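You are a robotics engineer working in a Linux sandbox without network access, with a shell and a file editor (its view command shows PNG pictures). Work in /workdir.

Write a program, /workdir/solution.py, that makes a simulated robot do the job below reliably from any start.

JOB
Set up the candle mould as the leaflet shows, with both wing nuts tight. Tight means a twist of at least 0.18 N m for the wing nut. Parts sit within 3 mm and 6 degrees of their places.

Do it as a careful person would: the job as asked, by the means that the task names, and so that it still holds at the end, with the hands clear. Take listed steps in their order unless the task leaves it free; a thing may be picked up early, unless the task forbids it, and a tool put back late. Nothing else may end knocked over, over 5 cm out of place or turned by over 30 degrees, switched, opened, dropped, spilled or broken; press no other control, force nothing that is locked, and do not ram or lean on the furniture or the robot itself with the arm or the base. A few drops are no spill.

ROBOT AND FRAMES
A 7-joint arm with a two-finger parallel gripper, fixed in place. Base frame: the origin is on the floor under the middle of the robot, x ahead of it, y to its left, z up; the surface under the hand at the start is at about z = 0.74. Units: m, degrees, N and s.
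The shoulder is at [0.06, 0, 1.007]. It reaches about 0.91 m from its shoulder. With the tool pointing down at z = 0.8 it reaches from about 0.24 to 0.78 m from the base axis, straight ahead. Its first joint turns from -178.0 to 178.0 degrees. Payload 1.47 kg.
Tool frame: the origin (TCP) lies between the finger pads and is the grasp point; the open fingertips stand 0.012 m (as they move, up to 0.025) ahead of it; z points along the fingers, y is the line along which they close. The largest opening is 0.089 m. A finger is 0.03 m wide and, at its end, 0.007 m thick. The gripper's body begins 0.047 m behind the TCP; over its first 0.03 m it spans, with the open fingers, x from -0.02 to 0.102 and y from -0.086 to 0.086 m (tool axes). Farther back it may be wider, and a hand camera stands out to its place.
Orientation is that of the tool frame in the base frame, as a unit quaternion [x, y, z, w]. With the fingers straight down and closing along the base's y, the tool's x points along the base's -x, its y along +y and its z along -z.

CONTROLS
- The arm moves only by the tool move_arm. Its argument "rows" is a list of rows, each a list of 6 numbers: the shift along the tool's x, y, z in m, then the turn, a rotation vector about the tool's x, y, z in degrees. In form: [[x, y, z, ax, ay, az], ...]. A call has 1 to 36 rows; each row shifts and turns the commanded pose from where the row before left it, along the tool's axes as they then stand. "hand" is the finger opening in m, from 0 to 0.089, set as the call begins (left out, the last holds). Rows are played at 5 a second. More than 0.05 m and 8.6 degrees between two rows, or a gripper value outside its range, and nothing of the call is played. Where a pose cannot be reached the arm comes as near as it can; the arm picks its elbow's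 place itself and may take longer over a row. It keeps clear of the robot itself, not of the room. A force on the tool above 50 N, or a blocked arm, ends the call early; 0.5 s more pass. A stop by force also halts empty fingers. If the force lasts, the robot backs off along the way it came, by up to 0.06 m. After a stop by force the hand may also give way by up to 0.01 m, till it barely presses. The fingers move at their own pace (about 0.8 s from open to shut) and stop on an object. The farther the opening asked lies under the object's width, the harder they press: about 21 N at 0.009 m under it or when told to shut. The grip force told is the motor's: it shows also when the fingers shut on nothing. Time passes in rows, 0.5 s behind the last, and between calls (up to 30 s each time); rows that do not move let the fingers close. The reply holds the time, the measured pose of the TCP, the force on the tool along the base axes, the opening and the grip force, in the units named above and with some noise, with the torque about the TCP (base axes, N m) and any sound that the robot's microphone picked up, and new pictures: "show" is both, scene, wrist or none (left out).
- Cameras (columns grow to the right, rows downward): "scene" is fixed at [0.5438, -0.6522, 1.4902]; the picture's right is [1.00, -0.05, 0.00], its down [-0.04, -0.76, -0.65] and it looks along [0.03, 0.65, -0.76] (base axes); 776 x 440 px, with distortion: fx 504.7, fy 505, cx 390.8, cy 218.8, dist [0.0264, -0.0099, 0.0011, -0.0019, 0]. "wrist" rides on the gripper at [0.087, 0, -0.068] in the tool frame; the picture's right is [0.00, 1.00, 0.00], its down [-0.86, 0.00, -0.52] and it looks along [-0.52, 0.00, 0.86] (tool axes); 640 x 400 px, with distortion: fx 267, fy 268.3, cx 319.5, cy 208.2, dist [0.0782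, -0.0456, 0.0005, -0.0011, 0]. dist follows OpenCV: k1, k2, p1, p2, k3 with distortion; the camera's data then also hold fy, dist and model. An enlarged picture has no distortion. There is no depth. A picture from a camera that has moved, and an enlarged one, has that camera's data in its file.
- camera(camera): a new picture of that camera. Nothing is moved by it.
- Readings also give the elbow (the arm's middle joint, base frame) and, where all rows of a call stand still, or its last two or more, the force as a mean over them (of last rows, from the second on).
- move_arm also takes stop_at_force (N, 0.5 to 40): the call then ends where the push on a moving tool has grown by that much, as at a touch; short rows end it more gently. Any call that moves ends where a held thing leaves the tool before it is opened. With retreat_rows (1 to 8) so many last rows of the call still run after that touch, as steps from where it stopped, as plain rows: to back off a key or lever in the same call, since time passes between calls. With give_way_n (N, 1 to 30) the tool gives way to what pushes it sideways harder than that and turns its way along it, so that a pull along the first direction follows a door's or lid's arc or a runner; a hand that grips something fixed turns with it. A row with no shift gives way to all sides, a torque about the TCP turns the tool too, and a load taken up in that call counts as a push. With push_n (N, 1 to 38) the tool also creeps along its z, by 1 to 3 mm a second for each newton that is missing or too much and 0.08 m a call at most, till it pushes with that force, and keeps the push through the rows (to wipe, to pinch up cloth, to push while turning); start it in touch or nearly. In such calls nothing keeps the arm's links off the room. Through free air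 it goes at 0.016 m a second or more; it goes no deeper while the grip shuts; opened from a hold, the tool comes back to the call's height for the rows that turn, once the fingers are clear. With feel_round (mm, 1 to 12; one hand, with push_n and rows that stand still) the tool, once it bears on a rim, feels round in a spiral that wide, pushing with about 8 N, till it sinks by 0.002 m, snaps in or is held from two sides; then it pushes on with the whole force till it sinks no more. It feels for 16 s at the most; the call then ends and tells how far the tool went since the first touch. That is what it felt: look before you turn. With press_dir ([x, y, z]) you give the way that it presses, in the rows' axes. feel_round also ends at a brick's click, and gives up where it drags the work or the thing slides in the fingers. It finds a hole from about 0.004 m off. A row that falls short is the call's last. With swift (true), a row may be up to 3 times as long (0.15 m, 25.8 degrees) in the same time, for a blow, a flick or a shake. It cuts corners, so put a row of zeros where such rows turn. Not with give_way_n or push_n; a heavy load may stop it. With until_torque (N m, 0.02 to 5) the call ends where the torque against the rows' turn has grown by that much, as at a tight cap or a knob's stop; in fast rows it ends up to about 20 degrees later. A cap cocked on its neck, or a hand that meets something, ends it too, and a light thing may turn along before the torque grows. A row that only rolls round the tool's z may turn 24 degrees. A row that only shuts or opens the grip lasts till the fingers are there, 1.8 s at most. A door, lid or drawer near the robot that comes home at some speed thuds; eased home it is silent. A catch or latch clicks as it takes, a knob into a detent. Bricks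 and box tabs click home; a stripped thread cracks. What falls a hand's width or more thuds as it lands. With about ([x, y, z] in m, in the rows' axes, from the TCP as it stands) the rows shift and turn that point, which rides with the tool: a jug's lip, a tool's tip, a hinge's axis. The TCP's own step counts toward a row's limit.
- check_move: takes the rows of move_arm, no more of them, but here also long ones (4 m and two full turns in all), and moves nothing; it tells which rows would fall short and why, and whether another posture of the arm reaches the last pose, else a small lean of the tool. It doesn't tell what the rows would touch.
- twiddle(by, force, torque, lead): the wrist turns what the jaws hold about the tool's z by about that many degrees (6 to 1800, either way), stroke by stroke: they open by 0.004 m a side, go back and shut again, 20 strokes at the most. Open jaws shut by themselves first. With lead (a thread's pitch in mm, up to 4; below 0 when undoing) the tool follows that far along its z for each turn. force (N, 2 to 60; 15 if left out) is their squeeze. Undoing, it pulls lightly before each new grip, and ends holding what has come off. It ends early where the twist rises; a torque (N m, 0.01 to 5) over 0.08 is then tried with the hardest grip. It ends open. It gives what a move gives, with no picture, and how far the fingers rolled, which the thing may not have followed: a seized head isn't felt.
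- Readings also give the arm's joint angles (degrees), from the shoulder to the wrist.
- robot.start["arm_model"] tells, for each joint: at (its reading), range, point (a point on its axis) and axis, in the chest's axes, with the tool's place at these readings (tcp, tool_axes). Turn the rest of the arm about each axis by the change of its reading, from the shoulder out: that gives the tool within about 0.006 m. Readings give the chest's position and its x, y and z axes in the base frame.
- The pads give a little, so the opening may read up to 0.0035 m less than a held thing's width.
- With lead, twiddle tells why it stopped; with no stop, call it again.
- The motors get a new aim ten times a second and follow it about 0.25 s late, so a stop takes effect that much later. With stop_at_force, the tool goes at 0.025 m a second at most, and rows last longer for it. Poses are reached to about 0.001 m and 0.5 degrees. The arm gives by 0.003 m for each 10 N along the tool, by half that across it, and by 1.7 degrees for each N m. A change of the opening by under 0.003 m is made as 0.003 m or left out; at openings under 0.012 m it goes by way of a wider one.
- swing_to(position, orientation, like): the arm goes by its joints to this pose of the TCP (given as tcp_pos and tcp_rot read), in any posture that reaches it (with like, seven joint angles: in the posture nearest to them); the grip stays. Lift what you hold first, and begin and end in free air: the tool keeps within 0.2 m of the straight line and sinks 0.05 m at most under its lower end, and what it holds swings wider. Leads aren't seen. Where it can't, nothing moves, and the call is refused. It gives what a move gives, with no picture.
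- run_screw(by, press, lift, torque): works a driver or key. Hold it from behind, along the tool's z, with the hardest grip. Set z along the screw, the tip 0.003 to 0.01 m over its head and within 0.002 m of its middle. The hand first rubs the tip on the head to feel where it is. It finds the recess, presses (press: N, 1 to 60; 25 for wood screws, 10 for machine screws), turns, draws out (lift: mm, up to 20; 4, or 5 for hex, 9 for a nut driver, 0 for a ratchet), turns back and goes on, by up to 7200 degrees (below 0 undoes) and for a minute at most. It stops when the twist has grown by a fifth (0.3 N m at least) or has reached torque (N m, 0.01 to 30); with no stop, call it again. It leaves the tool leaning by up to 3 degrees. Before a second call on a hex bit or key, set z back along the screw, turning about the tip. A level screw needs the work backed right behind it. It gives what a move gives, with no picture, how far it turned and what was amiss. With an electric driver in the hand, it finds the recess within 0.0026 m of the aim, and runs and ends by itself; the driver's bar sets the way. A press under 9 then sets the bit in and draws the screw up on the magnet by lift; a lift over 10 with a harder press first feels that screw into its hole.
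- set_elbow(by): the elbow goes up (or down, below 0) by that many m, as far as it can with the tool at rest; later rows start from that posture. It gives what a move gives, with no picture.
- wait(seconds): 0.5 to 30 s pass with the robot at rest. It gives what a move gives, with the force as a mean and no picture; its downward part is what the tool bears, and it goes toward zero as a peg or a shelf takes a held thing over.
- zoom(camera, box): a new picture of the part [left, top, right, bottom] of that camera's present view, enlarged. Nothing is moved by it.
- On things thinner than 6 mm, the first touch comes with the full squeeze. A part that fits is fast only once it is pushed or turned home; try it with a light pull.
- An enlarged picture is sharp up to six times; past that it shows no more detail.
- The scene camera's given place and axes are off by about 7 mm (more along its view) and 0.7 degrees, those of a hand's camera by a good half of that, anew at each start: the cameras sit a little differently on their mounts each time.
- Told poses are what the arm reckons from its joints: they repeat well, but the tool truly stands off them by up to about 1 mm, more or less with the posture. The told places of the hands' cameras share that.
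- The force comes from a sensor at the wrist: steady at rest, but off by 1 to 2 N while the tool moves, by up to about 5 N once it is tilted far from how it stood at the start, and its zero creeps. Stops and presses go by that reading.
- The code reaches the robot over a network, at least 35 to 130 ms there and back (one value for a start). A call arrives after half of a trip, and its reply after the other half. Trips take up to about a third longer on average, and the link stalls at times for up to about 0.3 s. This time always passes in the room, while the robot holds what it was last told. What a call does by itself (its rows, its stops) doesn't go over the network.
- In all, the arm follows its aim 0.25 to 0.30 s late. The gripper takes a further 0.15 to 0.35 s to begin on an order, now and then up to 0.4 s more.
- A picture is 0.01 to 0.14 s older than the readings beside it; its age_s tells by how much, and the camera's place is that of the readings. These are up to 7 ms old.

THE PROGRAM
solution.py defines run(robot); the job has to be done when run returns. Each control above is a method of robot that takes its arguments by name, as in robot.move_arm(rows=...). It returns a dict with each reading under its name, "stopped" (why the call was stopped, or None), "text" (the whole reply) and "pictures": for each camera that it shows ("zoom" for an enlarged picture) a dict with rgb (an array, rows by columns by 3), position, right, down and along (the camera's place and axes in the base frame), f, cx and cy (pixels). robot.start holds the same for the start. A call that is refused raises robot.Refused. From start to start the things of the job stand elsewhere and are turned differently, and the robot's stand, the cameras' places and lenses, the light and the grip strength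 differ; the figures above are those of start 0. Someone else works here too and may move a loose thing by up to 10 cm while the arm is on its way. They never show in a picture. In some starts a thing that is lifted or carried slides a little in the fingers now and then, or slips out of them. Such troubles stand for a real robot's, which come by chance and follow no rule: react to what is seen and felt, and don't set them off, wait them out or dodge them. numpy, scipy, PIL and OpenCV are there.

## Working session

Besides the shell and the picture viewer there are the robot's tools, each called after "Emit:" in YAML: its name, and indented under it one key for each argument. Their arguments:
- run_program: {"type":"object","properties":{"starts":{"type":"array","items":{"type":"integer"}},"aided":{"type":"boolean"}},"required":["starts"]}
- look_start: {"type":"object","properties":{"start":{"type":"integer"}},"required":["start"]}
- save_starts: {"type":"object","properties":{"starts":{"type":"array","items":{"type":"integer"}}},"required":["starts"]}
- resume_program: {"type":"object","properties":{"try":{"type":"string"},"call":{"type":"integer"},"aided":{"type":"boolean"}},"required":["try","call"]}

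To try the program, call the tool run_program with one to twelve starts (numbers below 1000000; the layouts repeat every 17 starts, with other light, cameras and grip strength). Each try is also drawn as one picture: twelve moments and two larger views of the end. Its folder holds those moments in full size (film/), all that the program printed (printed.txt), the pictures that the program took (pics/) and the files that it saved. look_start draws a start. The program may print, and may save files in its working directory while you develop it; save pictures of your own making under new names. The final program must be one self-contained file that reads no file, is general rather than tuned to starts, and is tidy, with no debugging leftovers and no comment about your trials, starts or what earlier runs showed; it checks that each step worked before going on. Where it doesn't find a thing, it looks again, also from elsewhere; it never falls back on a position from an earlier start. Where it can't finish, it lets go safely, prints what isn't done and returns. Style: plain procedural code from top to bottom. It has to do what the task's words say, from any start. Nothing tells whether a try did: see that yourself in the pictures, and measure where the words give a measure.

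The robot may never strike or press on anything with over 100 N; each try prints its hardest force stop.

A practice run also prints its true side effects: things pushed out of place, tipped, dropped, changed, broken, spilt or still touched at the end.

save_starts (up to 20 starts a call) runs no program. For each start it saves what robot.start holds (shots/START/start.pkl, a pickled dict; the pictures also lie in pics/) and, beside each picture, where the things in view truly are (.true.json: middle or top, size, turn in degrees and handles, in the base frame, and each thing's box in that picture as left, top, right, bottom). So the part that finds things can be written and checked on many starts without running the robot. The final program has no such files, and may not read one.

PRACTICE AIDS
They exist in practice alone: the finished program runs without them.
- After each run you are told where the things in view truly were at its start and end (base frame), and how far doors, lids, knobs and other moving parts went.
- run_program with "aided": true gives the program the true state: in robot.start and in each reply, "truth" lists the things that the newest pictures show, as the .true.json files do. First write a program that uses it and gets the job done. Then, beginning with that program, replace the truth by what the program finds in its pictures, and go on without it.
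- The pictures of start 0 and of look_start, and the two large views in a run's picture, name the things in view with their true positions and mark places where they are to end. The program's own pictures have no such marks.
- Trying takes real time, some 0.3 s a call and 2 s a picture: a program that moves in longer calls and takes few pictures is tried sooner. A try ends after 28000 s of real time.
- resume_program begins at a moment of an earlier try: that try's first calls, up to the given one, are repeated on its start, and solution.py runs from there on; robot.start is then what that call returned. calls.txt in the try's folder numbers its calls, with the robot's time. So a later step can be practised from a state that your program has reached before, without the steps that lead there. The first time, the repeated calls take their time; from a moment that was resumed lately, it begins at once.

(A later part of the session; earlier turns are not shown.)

```bash
cd /workdir && cat src/e_seek.py src/f_task.py; cat dbg.py build.sh
```

```text
# ---------------------------------------------------------------- looking

def snap(points=None, margin=0.01):
    """A picture from the wrist camera, enlarged on these points, or of its whole view."""
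    box = [0, 0, 640, 400]
    if points is not None:
        lens = dict(S['lens'], tool=S['tool'])
        u = np.clip(project(lens, np.atleast_2d(points)), 0, [640, 400])
        rim = margin * lens['f'] / norm(np.atleast_2d(points).mean(0) - camera_pose(lens)[:3, 3])
        half = np.clip(((np.ptp(u, axis=0) / 2 + rim) / [1.6, 1]).max(), 34, 200) * np.array([1.6, 1])
        middle = np.clip((u.min(0) + u.max(0)) / 2, half, [640, 400] - half)
        box = [int(v) for v in (*middle - half, *middle + half)]
    view = S['robot'].zoom(camera='wrist', box=box)['pictures']['zoom']
    riders = [(hand_model(S['width']), S['tool'])]
    if S['held']:
        riders.append((MODELS[THINGS[S['held']['name']]['kind']], S['tool'] @ S['held']['pose']))
    return picture_record(view, S['tool'], riders)


def corners_of(name):
    return apply(THINGS[name]['pose'], MODELS[THINGS[name]['kind']]['V'])


def viewpoint(point, distance, heading, lean):
    T = turn(z=azimuth(point) + heading) @ turn(y=-lean) @ turn(x=180)
    return placed(T, point - apply(T, LENS + distance * np.array([-0.34, 0, 0.94])))


def go_and_see(point, distance=0.22, heading=0):
    """Takes the camera to where it has the point in the clear part of its view."""
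    choices = np.array(list(product((0, 0.05, 0.1), (0, -45, 45, -90, 90), (20, 5, 35, 50))))
    tools = np.array([viewpoint(point, distance + more, heading + aside, lean) for more, aside, lean in choices])
    cost = strain(tools) + crowding(body_points(tools, S['width']), room()) + abs(choices - [0, 0, 20]) @ [15, 0.01, 0.03]
    travel(tools[np.argmin(cost)])


def riding_on(name):
    return [n for other, t in THINGS.items() if t['on'] == name for n in (other, *riding_on(other))]


def put(name, pose):
    """Notes a thing's new pose; what stands on it goes along."""
    thing = THINGS[name]
    for other in riding_on(name):
        if THINGS[other]['pose'] is not None:
            THINGS[other]['pose'] = pose @ inv(thing['last']) @ THINGS[other]['pose']
    thing.update(pose=pose, last=pose)


def refresh(name, pics, play, span):
    """Fits a thing anew near its noted pose; tells whether the pictures show it there."""
    thing = THINGS[name]
    pose, share = fit(pics, thing['kind'], thing['pose'], play, span, covering(name))
    if share > SEEN:
        put(name, pose)
    return share > SEEN


def candidates(pics, name, rests, low, high, cell=0.002, count=4):
    """Poses of the thing on the table, with the pictures' support for them, the best first."""
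    kind, covers = THINGS[name]['kind'], covering(name, *riding_on(name))
    fits = [fit(pics, kind, pose, ON_TABLE, 2.5 * cell, covers)
            for _, pose in likely_poses(pics, kind, rests, low, high, cell, covers, count)]
    return sorted(fits, key=lambda f: -f[1])


def inspect(name, point):
    """Looks closely for the thing round a point that is in view; notes it if it is there."""
    kind = THINGS[name]['kind']
    m, covers = MODELS[kind], covering(name, *riding_on(name))
    pic = snap(point, m['radius'] + 0.025)
    cell = float(np.clip(m['radius'] / 25, 0.001, 0.003))
    fits = [f for rest in m['rests'] for f in candidates([pic], name, [rest], point[:2] - 0.02, point[:2] + 0.02, cell, 2)]
    pose = max(fits, key=lambda f: f[1])[0]
    pose, share = fit([pic], kind, pose, (3, 3, 0.3, 2, 2, 5), 0.0015, covers)
    if share > FOUND:
        put(name, nearest_twin(name, pose))
    return share > FOUND


def nearest_twin(name, pose):
    """Of the poses that look alike, the one that suits the job."""
    thing = THINGS[name]
    if 'tube' in thing['kind'] and pose[:3, 2] @ [*unit(pose[:2, 3] - SHOULDER[:2]), -5] > 0:
        return pose @ shift(z=0.08) @ turn(x=180)
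    if name == 'block' and pose[:3, 0] @ thing['last'][:3, 0] < 0:
        return pose @ turn(z=180)
    return pose


def survey():
    """Pictures of the whole table."""
    pics = []
    for heading, radius, lean in ((0, 0.45, 20), (-35, 0.45, 20), (-36, 0.7, 25), (-12, 0.7, 25),
                                  (12, 0.7, 25), (36, 0.7, 25), (38, 0.45, 20)):
        T = turn(z=heading) @ turn(y=-lean) @ turn(x=180)
        eye = apply(turn(z=heading), np.array([radius, 0, 1.1])) + [*SHOULDER[:2], 0]
        travel(placed(T, eye - apply(T, LENS)), None if S['held'] else 0.0)
        pics.append(snap())
    return pics


def hints(pics, name, low, high):
    """Places that are worth a closer look for the thing."""
    kind = THINGS[name]['kind']
    places = blobs(pics, low, high, covering(name, *riding_on(name)), 3)
    if kind != 'nut':
        fits = [f for rest in MODELS[kind]['rests'] for f in candidates(pics, name, [rest], low, high, count=2)]
        places = [pose[:3, 3] for pose, _ in sorted(fits, key=lambda f: -f[1])[:2]] + places[:1]
    return places


def seek(name, pics=None):
    """Finds a thing that is not where it was: first round its last place, then on the whole table."""
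    thing = THINGS[name]
    thing.update(pose=None, on=None)
    for heading in (0, None, 90):
        if heading is None or thing['last'] is None:
            low, high, views = SEARCH_LOW, SEARCH_HIGH, pics or survey()
            pics = None
        else:
            point = np.array([*thing['last'][:2, 3], S['table']])
            go_and_see(point, 0.27, heading)
            low, high, views = point[:2] - 0.14, point[:2] + 0.14, [snap(point, 0.16)]
        for place in hints(views, name, low, high):
            go_and_see(place, 0.17 + MODELS[thing['kind']]['radius'], heading or 0)
            if inspect(name, place):
                return
    raise LookupError(f'the {name} was not found')


def find_base(pics):
    """Finds the mould's base, and from views all round it how the camera truly sits on the hand."""
    pose = candidates(pics, 'base', MODELS['base']['rests'], SEARCH_LOW, SEARCH_HIGH, 0.004, 2)[0][0]
    put('base', pose)
    middle, views, results = pose[:3, 3] + 0.04 * UP, list(pics), []
    for heading, lean in ((90, 0), (0, 40), (0, 0), (-90, 20), (-140, 0)):
        travel(viewpoint(middle, 0.28, heading, lean))
        views.append(snap(middle, 0.13))
    for yaw in (0, 180):
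        S['mount_error'], fitted = np.eye(4), pose @ turn(z=yaw)
        for span in (0.012, 0.002):
            fitted, share = fit(views, 'base', fitted, (10, 10, 3, 0.05, 0.05, 10), span, [],
                                mount_play=(5, 5, 5, 0.6, 0.6, 0.6))
        results.append((share, fitted, S['mount_error']))
    share, pose, S['mount_error'] = max(results, key=lambda result: result[0])
    S['table'] = pose[2, 3]
    put('base', pose)
    return share > FOUND


def find_things():
    for _ in range(3):
        S['mount_error'], S['table'], THINGS['base']['pose'] = np.eye(4), TABLE, None
        pics = survey()
        if find_base(pics):
            break
    else:
        raise LookupError('the base was not found')
    for name in ('leaflet', 'block', 'bridge', *(f'{s} {part}' for part in ('tube', 'seal') for s in reversed(SIDES))):
        pose, share = candidates(pics, name, MODELS[name]['rests'][:1], SEARCH_LOW, SEARCH_HIGH,
                                 0.004 if name == 'leaflet' else 0.002)[0]
        put(name, fit(pics, name, pose, ON_TABLE, 0.004, covering())[0])
        if name == 'block':
            for i, shape in enumerate(SIDES):
                put(f'{shape} pin', THINGS[name]['pose'] @ shift(0.05 * (i - 1), 0, 0.004))
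                THINGS[f'{shape} pin']['on'] = name
    for name in NUTS:
        seek(name, pics)


# ---------------------------------------------------------------- picking up and setting down

def sight(name):
    """Checks from the hand's present place that the thing is still there; if it is not, finds it again."""
    thing = THINGS[name]
    play, span = (10, 10, 0.2, 4, 4, 20) if thing['kind'] == 'nut' else ON_TABLE, 0.005
    if thing['on'] == 'block':
        play, span = (0.7, 0.7, 0.5, 1.5, 1.5, 0.1), 0.002
        if not refresh('block', [snap(corners_of('block'))], ON_TABLE, 0.005):
            seek('block')
            return False
    pics = [snap(corners_of(name), 0.015)]
    if refresh(name, pics, play, span) and refresh(name, pics, play, 0.0015):
        return True
    seek(name)
    return False


def pick(name, plan):
    """Takes the thing with the planned grip; tells whether it is in the hand."""
    thing = THINGS[name]
    planned = thing['pose']
    travel(shift(z=0.05) @ planned @ plan['pose'], hand=opening_for(plan['width']))
    if not sight(name):
        return False
    if 'round' in thing['kind'] or thing['kind'] == 'pin':
        thing['pose'] = thing['pose'] @ turn(z=rotvec(inv(thing['pose']) @ planned)[2])
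    if norm(thing['pose'][:3, 3] - planned[:3, 3]) > 0.008 or norm(rotvec(inv(planned) @ thing['pose'])) > 8:
        return False
    tool = thing['pose'] @ plan['pose']
    low = thing['kind'] in ('nut', 'pin') and headroom(tool, plan['width']) < 0.003
    glide(line(S['aim'], shift(z=0.03) @ tool))
    if sink(0.026 if low else 0.03, 6, 0.005) and S['tool'][2, 3] > tool[2, 3] + 0.005:
        rise(0.04)
        return False
    if low:
        sink(0.01, 2.5, 0.001)
    set_hand(max(0.0, plan['width'] - 0.012))
    if not max(0.002, plan['width'] - 0.0065) < S['width'] < plan['width'] + 0.004:
        set_hand(opening_for(plan['width']))
        rise(0.05)
        return False
    pose = inv(S['tool']) @ thing['pose']
    pose[1, 3] -= apply(pose, apply(plan['pose'], reach_of_tips(plan['width']) * UP))[1]
    S['held'] = dict(name=name, pose=pose, width=S['width'], grip=plan)
    thing.update(pose=None, on=None)
    rise(0.03, 0.006)
    return True


def load_corners():
    return apply(S['tool'] @ S['held']['pose'], MODELS[THINGS[S['held']['name']]['kind']]['V'])


def measure_load(pic):
    """Finds anew how the thing lies in the hand, where it may have slid; the grip narrows a seal."""
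    held = S['held']
    kind, tool = THINGS[held['name']]['kind'], pic['tool']
    squash = np.diag([1, min(1, (S['width'] + 0.0005) / held['grip']['width']) if 'seal' in kind else 1, 1, 1])
    bare, covers = [dict(pic, riders=pic['riders'][:1])], covering()
    play = (3, 0.5, 2, 8 if held['grip']['skew'] else 1, 6, 2)
    pad, fits = (reach_of_tips(S['width']) - 0.008) * UP, []
    for x, z, pitch in product((0, -5, 5), (0, 5), (0, -10, 10)):
        start = tool @ squash @ twist(np.array([x, 0, z, 0, pitch, 0]), np.eye(4), pad) @ held['pose']
        fits.append(fit(bare, kind, start, play, 0.003, covers, tool))
        if fits[0][1] > SURE:
            break
    pose, share = fit(bare, kind, max(fits, key=lambda f: f[1])[0], play, 0.001, covers, tool)
    if share > SEEN:
        pose = inv(tool) @ pose
        held['pose'] = placed(turn(*rotvec(inv(squash) @ pose)), pose[:3, 3])
        pic['riders'][1] = MODELS[kind], tool @ held['pose']
    return share > SEEN


def let_go():
    held, S['held'] = S['held'], None
    put(held['name'], S['tool'] @ held['pose'])
    set_hand(opening_for(held['grip']['width']))


def set_down(spot):
    """Sets the held thing on the table at that pose."""
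    name = S['held']['name']
    travel(shift(z=0.025) @ spot @ inv(S['held']['pose']))
    measure_load(snap(load_corners()))
    tool = spot @ inv(S['held']['pose'])
    if strain(tool) < 100 and headroom(tool, S['held']['grip']['width']) > -0.002:
        glide(line(S['aim'], shift(z=0.008) @ tool))
    sink(0.04, 3)
    check_grip()
    let_go()
    put(name, placed(spot, [*THINGS[name]['pose'][:2, 3], spot[2, 3]]))
    rise(0.05)


def put_aside():
    """Empties the hand: the thing goes to a free spot, as gently as its grip allows."""
    held = S['held']
    plan = plan_move(held['name'], [dict(held['grip'], pose=inv(held['pose']), cost=0)], room())
    pose = S['tool'] @ held['pose']
    foot = pose[2, 3] - load_corners()[:, 2].min()
    set_down(plan['spot'] if plan else placed(pose, free_spots(held['name'])[0] + foot * UP))


# ---------------------------------------------------------------- putting things into their places

def seat_error(name):
    """How far a thing is from its place: sideways and upward in metres, and its tilt."""
    thing = THINGS[name]
    off = inv(THINGS[thing['onto']]['pose'] @ thing['at']) @ thing['pose']
    return norm(off[:2, 3]), off[2, 3], tilt(off)


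def centre_on_stud(name, pics):
    """Trims the base's noted pose so that it is exact at the top of this nut's stud."""
    stud = THINGS['base']['pose'] @ shift(x=THINGS[name]['at'][0, 3])
    pose, share = fit(pics, 'stud', stud, (1, 1, 0.01, 0.01, 0.01, 0.01), 0.001, covering('base'))
    if share > SEEN:
        put('base', pose @ inv(stud) @ THINGS['base']['pose'])


def line_up(name, seat, gap, pics):
    """Holds the thing gap above its way in, and measures both it and what it goes onto."""
    thing = THINGS[name]
    for _ in range(3):
        goal = THINGS[thing['onto']]['pose'] @ seat
        tool = shift(z=thing['entry'] + gap) @ goal @ inv(S['held']['pose'])
        if strain(tool) >= 100:
            break
        if norm(tool[:2, 3] - S['aim'][:2, 3]) > 0.015:
            travel(tool)
        else:
            glide(line(S['aim'], tool))
        way_in = apply(goal, np.array([0 * UP, thing['entry'] * UP]))
        pics.append(snap(np.vstack([load_corners(), way_in]), min(gap, 0.02)))
        if not measure_load(pics[-1]):
            pics.pop()
        elif refresh(thing['onto'], pics, (1, 1, 0.4, 0.05, 0.05, 0.3), 0.002):
            if name in NUTS:
                centre_on_stud(name, pics)
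            return
        else:
            pics.clear()
            seek('base')
    raise RuntimeError(f'the {name} could not be lined up')


def insert(name, seat):
    """Lowers the held thing into its place, feeling whether it goes in, and lets go of it."""
    thing, pics = THINGS[name], []
    line_up(name, seat, 0.032, pics)
    for nudge in ((0, 0), (0, 0), (1, 0), (-1, 0), (0, 1), (0, -1), (2, 0), (-2, 0)):
        line_up(name, seat, 0.02 if name in NUTS else 0.012, pics)
        tool = THINGS[thing['onto']]['pose'] @ seat @ inv(S['held']['pose'])
        tool = shift(*0.0007 * np.array(nudge) @ [unit(tool[:2, 0]), unit(tool[:2, 1])]) @ tool
        glide(line(S['aim'], shift(z=thing['entry'] + 0.002) @ tool, 0.005))
        sink(thing['entry'] + 0.005, 4, 0.0015)
        check_grip()
        if 0.001 < S['tool'][2, 3] - tool[2, 3] < thing['entry'] - 0.0015 and name not in NUTS:
            sink(S['tool'][2, 3] - tool[2, 3] + thing['push'] / 1500, thing['push'], 0.002)
            check_grip()
        left = S['tool'][2, 3] - tool[2, 3]
        if left < thing['slack']:
            let_go()
            thing['on'] = thing['onto']
            put(name, shift(z=max(0, left)) @ THINGS[thing['onto']]['pose'] @ seat)
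            rise(0.04)
            return
        rise(max(0.002, thing['entry'] + 0.006 - left), 0.005)
    raise RuntimeError(f'the {name} did not go in')


def press(name, force):
    """Presses a seal or a tube home with the fingertips; the aim draws inward as the loaded arm gives outward."""
    width = 0.0 if 'seal' in name else 0.036
    top = [*THINGS[name]['pose'][:2, 3], corners_of(name)[:, 2].max() + reach_of_tips(width)]
    tool = placed(turn(z=angle(np.array([1, 0, 0]), S['aim'][:3, 0], UP)) @ turn(x=180), top)
    glide(line(S['aim'], shift(z=0.015) @ tool), hand=width)
    sink(0.02, 4, 0.003)
    way = force / 1200 * np.array([*-0.25 * unit(tool[:2, 3] - SHOULDER[:2]), -1])
    follow(line(S['aim'], shift(*way) @ S['aim'], 0.0025), stop_at_force=force)
    glide(line(S['aim'], shift(z=0.01) @ tool, 0.01))
    rise(0.03, hand=0.062)


def look_over(name):
    """Looks at a thing on the mould and notes where it truly is; tells whether it was seen."""
    thing = THINGS[name]
    pics = [snap(corners_of(name), 0.02)]
    refresh(thing['onto'], pics, (0.5, 0.5, 0.3, 0.05, 0.05, 0.2), 0.0015)
    play = (0.7, 0.7, 3, 2, 2, 10 if name in NUTS else 2)
    return refresh(name, pics, play, 0.005) and refresh(name, pics, play, 0.0015)


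def settle(name):
    """Checks a thing that was let go in its place, and presses it home if it stands high."""
    for force in (22, 36, 36, None):
        if not look_over(name):
            THINGS[name].update(pose=None, on=None)
            raise RuntimeError(f'the {name} is not where it was put')
        aside, above, lean = seat_error(name)
        if aside < 0.0025 and above < (0.003 if name in NUTS else 0.0013) and lean < (8 if name in NUTS else 3):
            THINGS[name]['done'] = True
            return
        if not force or aside > 0.0025 or not ('seal' in name or 'tube' in name):
            break
        press(name, force)
    raise RuntimeError(f'the {name} does not sit right')


def do_step(names):
    """Puts these things into their places, the easiest first."""
    for _ in range(6 + 6 * len(names)):
        todo = [name for name in names if not THINGS[name]['done']]
        if not todo:
            return
        try:
            if S['held']:
                put_aside()
            for name in todo:
                if THINGS[name]['pose'] is None:
                    seek(name)
            plans = {name: plan for name in todo if (plan := plan_for(name))}
            if not plans:
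                raise LookupError(f'the {todo[0]} lies where the hand cannot take it')
            name = min(plans, key=lambda name: plans[name]['cost'])
            if not pick(name, plans[name]):
                continue
            if plans[name]['final']:
                insert(name, plans[name]['seat'])
                settle(name)
            else:
                set_down(plans[name]['spot'])
        except RuntimeError as trouble:
            print('trying again:', trouble)
    if not all(THINGS[name]['done'] for name in names):
        raise LookupError('too many tries went wrong')


# ---------------------------------------------------------------- the wing nuts

def over_nut(name, height, roll):
    """The upright tool over a nut's stud, with its TCP height above the bridge's top."""
    p = apply(THINGS['base']['pose'] @ THINGS[name]['at'], (height - 0.006) * UP)
    return placed(turn(z=azimuth(p)) @ turn(x=180) @ turn(z=roll), p)


def see_nut(name):
    """Looks at a nut on its stud: the tool's roll that closes along its wings, and how far it has yet to go down."""
    thing = THINGS[name]
    travel(over_nut(name, 0.065, 0), hand=0.054)
    pics = [snap(corners_of(name), 0.012)]
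    refresh('base', pics, (0.7, 0.7, 0.3, 0.05, 0.05, 0.2), 0.002)
    for yaws, span, play in ((range(0, 180, 20), 0.004, 0.2), ([0], 0.002, 0.01)):
        seat = THINGS['base']['pose'] @ thing['at']
        start = seat @ shift(z=seat_error(name)[1]) @ turn(z=angle(seat[:3, 0], thing['pose'][:3, 0], UP))
        pose, share = max((fit(pics, 'nut', start @ turn(z=yaw), (play, play, 3, 0.2, 0.2, 15), span, covering(name))
                           for yaw in yaws), key=lambda f: f[1])
        put(name, pose)
        centre_on_stud(name, pics)
    if share < SEEN:
        thing.update(pose=None, on=None, done=False)
        raise RuntimeError(f'the {name} is not on its stud')
    return angle(over_nut(name, 0, 0)[:3, 1], pose[:3, 0], -UP), seat_error(name)[1] + 0.006


def rolls(degrees, step, lead=0.0):
    """Poses that roll the tool about its z, following a thread of this lead."""
    angles = np.linspace(0, degrees, int(abs(degrees) / step) + 2)[1:]
    return [S['aim'] @ shift(z=lead * a / 360) @ turn(z=a) for a in angles]


def reach_nut(name, height, roll, opening):
    """Lowers the open fingers round a nut; tells whether they got there."""
    follow(rolls(roll - polar(S['aim'])[5], 23), hand=opening)
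    tool = over_nut(name, height, roll)
    glide(line(S['aim'], shift(z=0.02) @ tool))
    return not sink(0.02, 5, 0.004) or S['tool'][2, 3] < tool[2, 3] + 0.002


def run_down(name, roll, strokes):
    """Spins the free nut down by its wing tips, half a turn a stroke."""
    roll = (roll + 150) % 180 - 150
    if reach_nut(name, 0.0315, roll, 0.054):
        for stroke in range(strokes):
            if stroke:
                follow([S['aim']] * 3 + rolls(-180, 23, PITCH), hand=0.054)
            set_hand(0.028)
            if S['width'] < 0.036 or follow(rolls(180 if stroke else 90 - roll, 23, PITCH), until_torque=0.15):
                break
    set_hand(0.054)
    rise(0.025)


def tighten(name, roll):
    """Takes the nut by the flats of its wings and turns it on; returns the twist that it then withstands."""
    held = 0.0
    if reach_nut(name, 0.0122 + reach_of_tips(0.0045), (roll + 90 + 150) % 180 - 150, 0.018):
        set_hand(0.0)
        rest = S['reply']['torque'][2]
        if S['width'] > 0.003 and follow(rolls(125, 3.5, PITCH), until_torque=TWIST):
            follow([S['aim'] @ turn(z=2)] * 3)
            held = S['reply']['torque'][2] - rest
    set_hand(0.02)
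    rise(0.025)
    return held


def fasten():
    """Brings both nuts down by turns, so that the bridge stays level, till each has twice withstood the twist."""
    heights = dict.fromkeys(NUTS, 1.0)
    for _ in range(24):
        loose = [name for name in NUTS if THINGS[name]['tight'] < 2]
        if not loose:
            return
        name = max(loose, key=lambda name: heights[name] - THINGS[name]['tight'])
        try:
            do_step(NUTS)
            roll, heights[name] = see_nut(name)
            strokes = int((heights[name] - 0.0005) / (PITCH / 2))
            if strokes > 0:
                run_down(name, roll, strokes)
                heights[name] -= strokes * PITCH / 2 - 0.0002
            else:
                THINGS[name]['tight'] += tighten(name, roll) > 0.22
                heights[name] -= PITCH / 3
        except RuntimeError as trouble:
            print('trying again:', trouble)
    raise LookupError('the nuts could not be tightened')


# ---------------------------------------------------------------- the job

def list_things():
    """Every part with what it goes onto and where. entry is the height above that at which its way in begins,
    slack what may be left of it when the hand lets go, and push the force that it may take."""
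    def add(name, kind, onto=None, x=0, z=0, entry=0, slack=0, push=0):
        THINGS[name] = dict(kind=kind, pose=None, last=None, on=None, done=False, tight=0, onto=onto, push=push,
                            at=shift(x / 1000, 0, z / 1000), entry=entry / 1000, slack=slack / 1000)

    THINGS.clear()
    for name in ('base', 'leaflet', 'block'):
        add(name, name)
    for shape in SIDES:
        add(f'{shape} seal', f'{shape} seal', 'base', SEAT_X[shape], 15, 6.2, 4.9, 16)
        add(f'{shape} pin', 'pin', f'{shape} seal', 0, 13, 12, 1.5, 20)
        add(f'{shape} tube', f'{shape} tube', f'{shape} seal', 0, 16, 9, 6, 16)
    add('bridge', 'bridge', 'base', 0, 111, 28, 2, 8)
    for name, x in zip(NUTS, STUD_X):
        add(name, 'nut', 'base', x, 131, 8, 3.5)


def run(robot):
    list_things()
    S.update(robot=robot, held=None, table=TABLE, mount_error=np.eye(4))
    keep(robot.start)
    S['lens'] = picture_record(robot.start['pictures']['wrist'], S['tool'], [])
    home = shift(0.5, 0, 1.05) @ turn(x=180)
    keep(robot.swing_to(position=[0.5, 0, 1.05], orientation=[1, 0, 0, 0], like=[0, 0, 0, 100, 0, 78, 0]))
    S['aim'] = S['tool']
    try:
        find_things()
        for part in ('seal', 'pin', 'tube', 'bridge', 'nut'):
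            do_step([name for name in THINGS if part in name])
        fasten()
        travel(home)
    except (LookupError, RuntimeError) as trouble:
        print('not finished:', trouble)


# ================= debugging wrapper (not part of the final program)
import pickle as _pk, time as _tm, traceback as _tb, os as _os
np.set_printoptions(suppress=True, precision=2, linewidth=200)
_L = open('log.txt', 'w'); _N = [0, 0]; _PICS = []; _depth = [0]
def _log(*a):
    print(f"{_N[1]:4d} {S.get('reply', {}).get('time', 0):6.1f}", '  ' * _depth[0], *a, file=_L, flush=True)
def _fmt(a):
    if isinstance(a, np.ndarray) and a.shape == (4, 4): return f"T{(a[:3,3]*1e3).round(1)} tilt{tilt(a):.1f} yaw{np.degrees(np.arctan2(a[1,0],a[0,0])):.1f}"
    if isinstance(a, np.ndarray): return str((a * 1e3).round(1)) if a.size < 5 else 'arr'
    if isinstance(a, dict):
        return ('pic%d' % a['n']) if 'image' in a else str({k: (round(float(v), 3)) for k, v in a.items() if k in ('cost', 'total', 'final', 'width', 'skew', 'heading')})
    if isinstance(a, (list, tuple)): return '[' + ' '.join(_fmt(b) for b in a[:4]) + ']'
    if isinstance(a, (float, np.floating)): return f'{a:.4f}'
    return str(a)
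def _wrap(name, after=None, enter=True):
    f = globals()[name]
    def g(*a, **k):
        if enter: _log('>', name, *map(_fmt, a))
        _depth[0] += enter
        try: r = f(*a, **k)
        finally: _depth[0] -= enter
        if after: _log('<', name, *([] if enter else map(_fmt, a)), '=', _fmt(r), after(r, *a))
        return r
    globals()[name] = g
def _state(*a):
    r = S['reply']
    return f"z{S['tool'][2,3]*1e3:.1f} err{((S['tool']-S['aim'])[:3,3]*1e3).round(1)} F{r['ft_force']} w{S['width']} g{r['grip_force']} J{[int(v) for v in r['joint angles']]}"
_pr = picture_record
def picture_record(view, tool, riders):
    p = _pr(view, tool, riders); p['n'] = _N[0]; _N[0] += 1; p['draw'] = view['rgb'][:, :, ::-1].copy()
    _os.makedirs('v', exist_ok=True); cv2.imwrite(f"v/{p['n']:03d}.jpg", p['draw'])
    _PICS.append(dict(n=p['n'], view={k: (cv2.imencode('.png', v)[1] if k == 'rgb' else v) for k, v in view.items()}, tool=tool, width=S['width'], held=S['held'] and dict(S['held']), things={k: dict(t) for k, t in THINGS.items()}, mount=S['mount_error'], table=S['table']))
    return p
def _draw(pic, kind, pose, col, covers=[]):
    for u in visible_edges(pic, kind, pose, covers)[1]: pic['draw'][int(round(u[1])), int(round(u[0]))] = col
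    cv2.imwrite(f"v/{pic['n']:03d}.jpg", pic['draw'], [cv2.IMWRITE_JPEG_QUALITY, 92])
_fit = fit; _last = [None]
def fit(pics, kind, pose, *a, **k):
    r = _fit(pics, kind, pose, *a, **k); _last[0] = (pics, kind, pose, *r); return r
def _showfit(*a):
    pics, kind, p0, p1, share = _last[0]
    _draw(pics[-1], kind, p1, (0, 255, 255) if share > SEEN else (0, 0, 255), [])
    return f"pic{pics[-1]['n']} share {share:.2f} d{((p1-p0)[:3,3]*1e3).round(1)} r{rotvec(p1@inv(p0)).round(1)} {_fmt(p1)}"
_rf = refresh
def refresh(name, pics, play, span):
    r = _rf(name, pics, play, span); _log('refresh', name, _showfit()); return r
_wrap('measure_load', lambda r, pic: _showfit() + (f" held {(S['held']['pose'][:3,3]*1e3).round(1)} vs plan {((S['held']['pose']-inv(S['held']['grip']['pose']))[:3,3]*1e3).round(1)} {rotvec(S['held']['pose']@S['held']['grip']['pose']).round(1)}"), False)
_wrap('inspect', _showfit, False); _wrap('see_nut', _showfit)
for _n in ('sink', 'set_hand', 'travel'): _wrap(_n, _state, False)
for _n in ('pick', 'run_down', 'tighten'): _wrap(_n, lambda *a: '')
_wrap('look_over', lambda r, name: _fmt(list(seat_error(name))) if THINGS[name]['pose'] is not None else '', False)
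_wrap('centre_on_stud', _showfit, False)
_wrap('find_base', lambda *a: f"{_fmt(THINGS['base']['pose'])} mount {((apply(S['mount_error'],LENS)-LENS)*1e3).round(1)} {rotvec(S['mount_error'])}")
_pp = print
def print(*a, **k):
    _pp(*a, **k)
    if 'file' not in k: _log('PRINT', *a)
_wrap('hints', lambda *a: '', False)
for _n in ('insert', 'set_down', 'seek', 'press', 'put_aside'): _wrap(_n)
_run = run
def run(robot):
    class R:
        start = robot.start
        def __getattr__(self, n):
            def call(**k):
                _N[1] += 1; r = getattr(robot, n)(**k)
                extra = [l for l in r['text'].split('\n') if 'sound' in l or 'out of reach' in l or 'heard' in l or 'left the' in l]
                if n == 'set_elbow': _log('elbow', k, r['joint angles'], r['elbow'])
                if extra or (r.get('stopped') and 'stop_at_force' not in k): _log('!!', r.get('stopped'), extra)
                if k.get('until_torque') or (n == 'move_arm' and len(k['rows']) == 3 and abs(k['rows'][1][5]) < 1e-3 and abs(k['rows'][0][5]) > 0.3 and abs(k['rows'][0][2]) < 1e-4 and 'hand' not in k and abs(k['rows'][0][5]) < 5.5): _log('tq', r['torque'], r['ft_force'], r['gripper_width'], r['joint angles'][6])
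                return r
            return call
    t = _tm.process_time()
    try: _run(R())
    except Exception: _tb.print_exc(); _log(_tb.format_exc())
    print('calls', _N[1], 'pics', _N[0], 'cpu', int(_tm.process_time() - t), 'time', S['reply']['time'], [n for n, t in THINGS.items() if t['onto'] and not t['done']], [THINGS[n]['tight'] for n in NUTS])
    _pk.dump(_PICS, open('pics.pkl', 'wb'))
cat src/a_models.py src/b_vision.py src/c_motion.py src/d_plan.py src/e_seek.py src/f_task.py > solution.py
[ "$1" = dbg ] && cat dbg.py >> solution.py
python -c "import ast;ast.parse(open('solution.py').read())"; wc -l solution.py
```

```bash
cd /workdir && sh build.sh dbg
```

```text
1424 solution.py
```

Emit:
run_program:
  starts: [120,121,122,123]

```text
start 120: the program ran to its end; ended at 606 s after 364 calls; force stops 0; side effects: none; picture: runs/022_start120/film.png
truly, at the start (base frame, m): round seal middle [0.603, -0.346, 0.752], turned 78.0 degrees; round mould tube middle [0.768, 0.309, 0.78], turned 49.0 degrees; wick pin middle [0.465, 0.279, 0.797], turned 101.0 degrees; square seal middle [0.705, -0.014, 0.752], turned -145.0 degrees; square mould tube middle [0.655, 0.231, 0.78], turned -143.0 degrees; wick pin middle [0.474, 0.229, 0.797], turned 101.0 degrees; six-sided seal middle [0.68, -0.21, 0.752], turned 33.0 degrees; six-sided mould tube middle [0.429, 0.028, 0.78], turned -117.0 degrees; wick pin middle [0.484, 0.18, 0.797], turned 101.0 degrees; wick bridge middle [0.784, -0.009, 0.747], turned 96.0 degrees; wing nut middle [0.475, -0.126, 0.748], turned -33.0 degrees; wing nut middle [0.63, -0.483, 0.748], turned 148.0 degrees; pin block middle [0.474, 0.229, 0.748], turned -79.0 degrees; mould base middle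 [0.605, 0.0, 0.81], turned -90.0 degrees
truly, at the end (base frame, m): round mould tube middle [0.606, 0.068, 0.811], turned 101.0 degrees; square mould tube middle [0.605, 0.0, 0.811], turned -90.0 degrees; wick bridge middle [0.606, 0.0, 0.858], turned 90.0 degrees; wing nut middle [0.605, 0.119, 0.881], turned -1.0 degrees; wing nut middle [0.4, -0.307, 0.748], turned -42.0 degrees; mould base middle [0.605, 0.0, 0.81], turned -90.0 degrees
not finished: too many tries went wrong
calls 364 pics 92 cpu 39 time 606.2 ['second nut'] [0, 0]

start 121: the program ran to its end; ended at 722 s after 376 calls; force stops 0; side effects: none; picture: runs/022_start121/film.png
truly, at the start (base frame, m): round seal middle [0.66, -0.233, 0.752], turned -150.0 degrees; round mould tube middle [0.825, 0.422, 0.78], turned 16.0 degrees; wick pin middle [0.539, 0.357, 0.797], turned 68.0 degrees; square seal middle [0.456, -0.044, 0.752], turned 117.0 degrees; square mould tube middle [0.626, 0.333, 0.78], turned -46.0 degrees; wick pin middle [0.52, 0.311, 0.797], turned 68.0 degrees; six-sided seal middle [0.749, -0.189, 0.752], turned 31.0 degrees; six-sided mould tube middle [0.686, 0.5, 0.78], turned -7.0 degrees; wick pin middle [0.501, 0.265, 0.797], turned 68.0 degrees; wick bridge middle [0.725, -0.001, 0.747], turned 102.0 degrees; wing nut middle [0.593, -0.313, 0.748], turned 15.0 degrees; wing nut middle [0.556, -0.122, 0.748], turned -150.0 degrees
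truly, at the end (base frame, m): round seal middle [0.606, 0.118, 0.767], turned -63.0 degrees; round mould tube middle [0.606, 0.119, 0.811], turned 156.0 degrees; square seal middle [0.605, 0.051, 0.767], turned 90.0 degrees; square mould tube middle [0.605, 0.051, 0.811], turned 0.0 degrees; six-sided seal middle [0.605, -0.018, 0.767], turned 30.0 degrees; six-sided mould tube middle [0.606, -0.018, 0.811], turned -150.0 degrees; wick pin middle [0.606, 0.118, 0.821], turned 105.0 degrees; wick bridge middle [0.606, 0.05, 0.858], turned -90.0 degrees; wing nut middle [0.605, 0.169, 0.875], turned -166.0 degrees; wing nut middle [0.605, -0.069, 0.875], turned -8.0 degrees; pin block middle [0.52, 0.311, 0.748], turned -112.0 degrees; mould base middle [0.605, 0.05, 0.81], turned -90.0 degrees; leaflet middle [0.926, 0.102, 0.873], turned -89.0 degrees
trying again: the second nut slipped out of the fingers
trying again: the first nut is not on its stud
not finished: the first nut lies where the hand cannot take it
calls 376 pics 86 cpu 45 time 721.4 ['first nut'] [0, 0]

start 122: the program ran to its end; ended at 248 s after 139 calls; force stops 0; side effects: none; picture: runs/022_start122/film.png
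truly, at the start (base frame, m): round seal middle [0.733, -0.488, 0.752], turned 70.0 degrees; round mould tube middle [0.759, 0.243, 0.78], turned 103.0 degrees; wick pin middle [0.678, 0.237, 0.797], turned 88.0 degrees; square seal middle [0.717, -0.268, 0.752], turned 108.0 degrees; square mould tube middle [0.626, 0.312, 0.78], turned -147.0 degrees; wick pin middle [0.677, 0.187, 0.797], turned 88.0 degrees; six-sided seal middle [0.586, -0.301, 0.752], turned -52.0 degrees; six-sided mould tube middle [0.382, 0.113, 0.78], turned 99.0 degrees; wick pin middle [0.675, 0.137, 0.797], turned 88.0 degrees; wick bridge middle [0.529, 0.017, 0.747], turned -89.0 degrees; wing nut middle [0.776, -0.065, 0.748], turned -71.0 degrees; wing nut middle [0.521, -0.388, 0.748], turned 79.0 degrees; mould base middle [0.605, -0.05, 0.81], turned -90.0 degrees
truly, at the end (base frame, m): round seal middle [0.605, 0.018, 0.769], turned -158.0 degrees; round mould tube middle [0.759, 0.243, 0.78], turned 103.0 degrees; square seal middle [0.605, -0.05, 0.768], turned 90.0 degrees; square mould tube middle [0.626, 0.312, 0.78], turned -147.0 degrees; wick pin middle [0.677, 0.187, 0.797], turned 88.0 degrees; six-sided seal middle [0.605, -0.118, 0.768], turned 90.0 degrees; six-sided mould tube middle [0.382, 0.113, 0.78], turned 99.0 degrees; wick pin middle [0.675, 0.137, 0.797], turned 88.0 degrees; wick bridge middle [0.529, 0.017, 0.747], turned -89.0 degrees; wing nut middle [0.776, -0.065, 0.748], turned -71.0 degrees; wing nut middle [0.521, -0.388, 0.748], turned 79.0 degrees; mould base middle [0.605, -0.05, 0.81], turned -90.0 degrees; pin block middle [0.677, 0.187, 0.748], turned -92.0 degrees; leaflet middle [0.942, -0.095, 0.873], turned -84.0 degrees
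trying again: the round seal slipped out of the fingers
not finished: the round seal was not found
calls 139 pics 49 cpu 34 time 247.5 ['round seal', 'round pin', 'round tube', 'square pin', 'square tube', 'six-sided pin', 'six-sided tube', 'bridge', 'first nut', 'second nut'] [0, 0]

start 123: the program ran to its end; ended at 462 s after 266 calls; force stops 0; side effects: cm nut1 is still touched; picture: runs/022_start123/film.png
truly, at the start (base frame, m): round seal middle [0.44, -0.236, 0.752], turned -113.0 degrees; round mould tube middle [0.532, 0.248, 0.78], turned 70.0 degrees; wick pin middle [0.611, 0.335, 0.797], turned 119.0 degrees; square seal middle [0.533, -0.359, 0.752], turned -99.0 degrees; square mould tube middle [0.405, 0.252, 0.78], turned 11.0 degrees; wick pin middle [0.636, 0.292, 0.797], turned 119.0 degrees; six-sided seal middle [0.755, -0.416, 0.752], turned 28.0 degrees; six-sided mould tube middle [0.748, 0.174, 0.78], turned -177.0 degrees; wick pin middle [0.661, 0.248, 0.797], turned 119.0 degrees; wick bridge middle [0.746, -0.169, 0.747], turned -100.0 degrees; wing nut middle [0.751, 0.071, 0.748], turned -175.0 degrees; wing nut middle [0.669, -0.229, 0.748], turned -115.0 degrees
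truly, at the end (base frame, m): round seal middle [0.605, 0.118, 0.767], turned -52.0 degrees; round mould tube middle [0.606, 0.118, 0.811], turned 95.0 degrees; square seal middle [0.605, 0.051, 0.767], turned -90.0 degrees; square mould tube middle [0.606, 0.051, 0.811], turned 90.0 degrees; wick pin middle [0.606, 0.05, 0.821], turned 150.0 degrees; wick pin middle [0.606, 0.118, 0.821], turned -135.0 degrees; wick bridge middle [0.605, 0.05, 0.858], turned 90.0 degrees; wing nut middle [0.676, -0.177, 0.925], turned -138.0 degrees; leaflet middle [0.923, -0.038, 0.873], turned -86.0 degrees; mould base middle [0.605, 0.05, 0.81], turned -90.0 degrees
trying again: the arm was stopped on its way: out of reach, approached as far as the arm can
trying again: the arm was stopped on its way: out of reach, approached as far as the arm can
trying again: the arm was stopped on its way: out of reach, approached as far as the arm can
trying again: the arm was stopped on its way: out of reach, approached as far as the arm can
trying again: the arm was stopped on its way: out of reach, approached as far as the arm can
trying again: the arm was stopped on its way: out of reach, approached as far as the arm can
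trying again: the arm was stopped on its way: out of reach, approached as far as the arm can
trying again: the arm was stopped on its way: out of reach, approached as far as the arm can
trying again: the arm was stopped on its way: out of reach, approached as far as the arm can
trying again: the arm was stopped on its way: out of reach, approached as far as the arm can
trying again: the arm was stopped on its way: out of reach, approached as far as the arm can
trying again: the arm was stopped on its way: out of reach, approached as far as the arm can
trying again: the arm was stopped on its way: out of reach, approached as far as the arm can
trying again: the arm was stopped on its way: out of reach, approached as far as the arm can
trying again: the arm was stopped on its way: out of reach, approached as far as the arm can
trying again: the arm was stopped on its way: out of reach, approached as far as the arm can
trying again: the arm was stopped on its way: out of reach, approached as far as the arm can
not finished: too many tries went wrong
calls 266 pics 66 cpu 36 time 462.4 ['first nut'] [0, 0]
```

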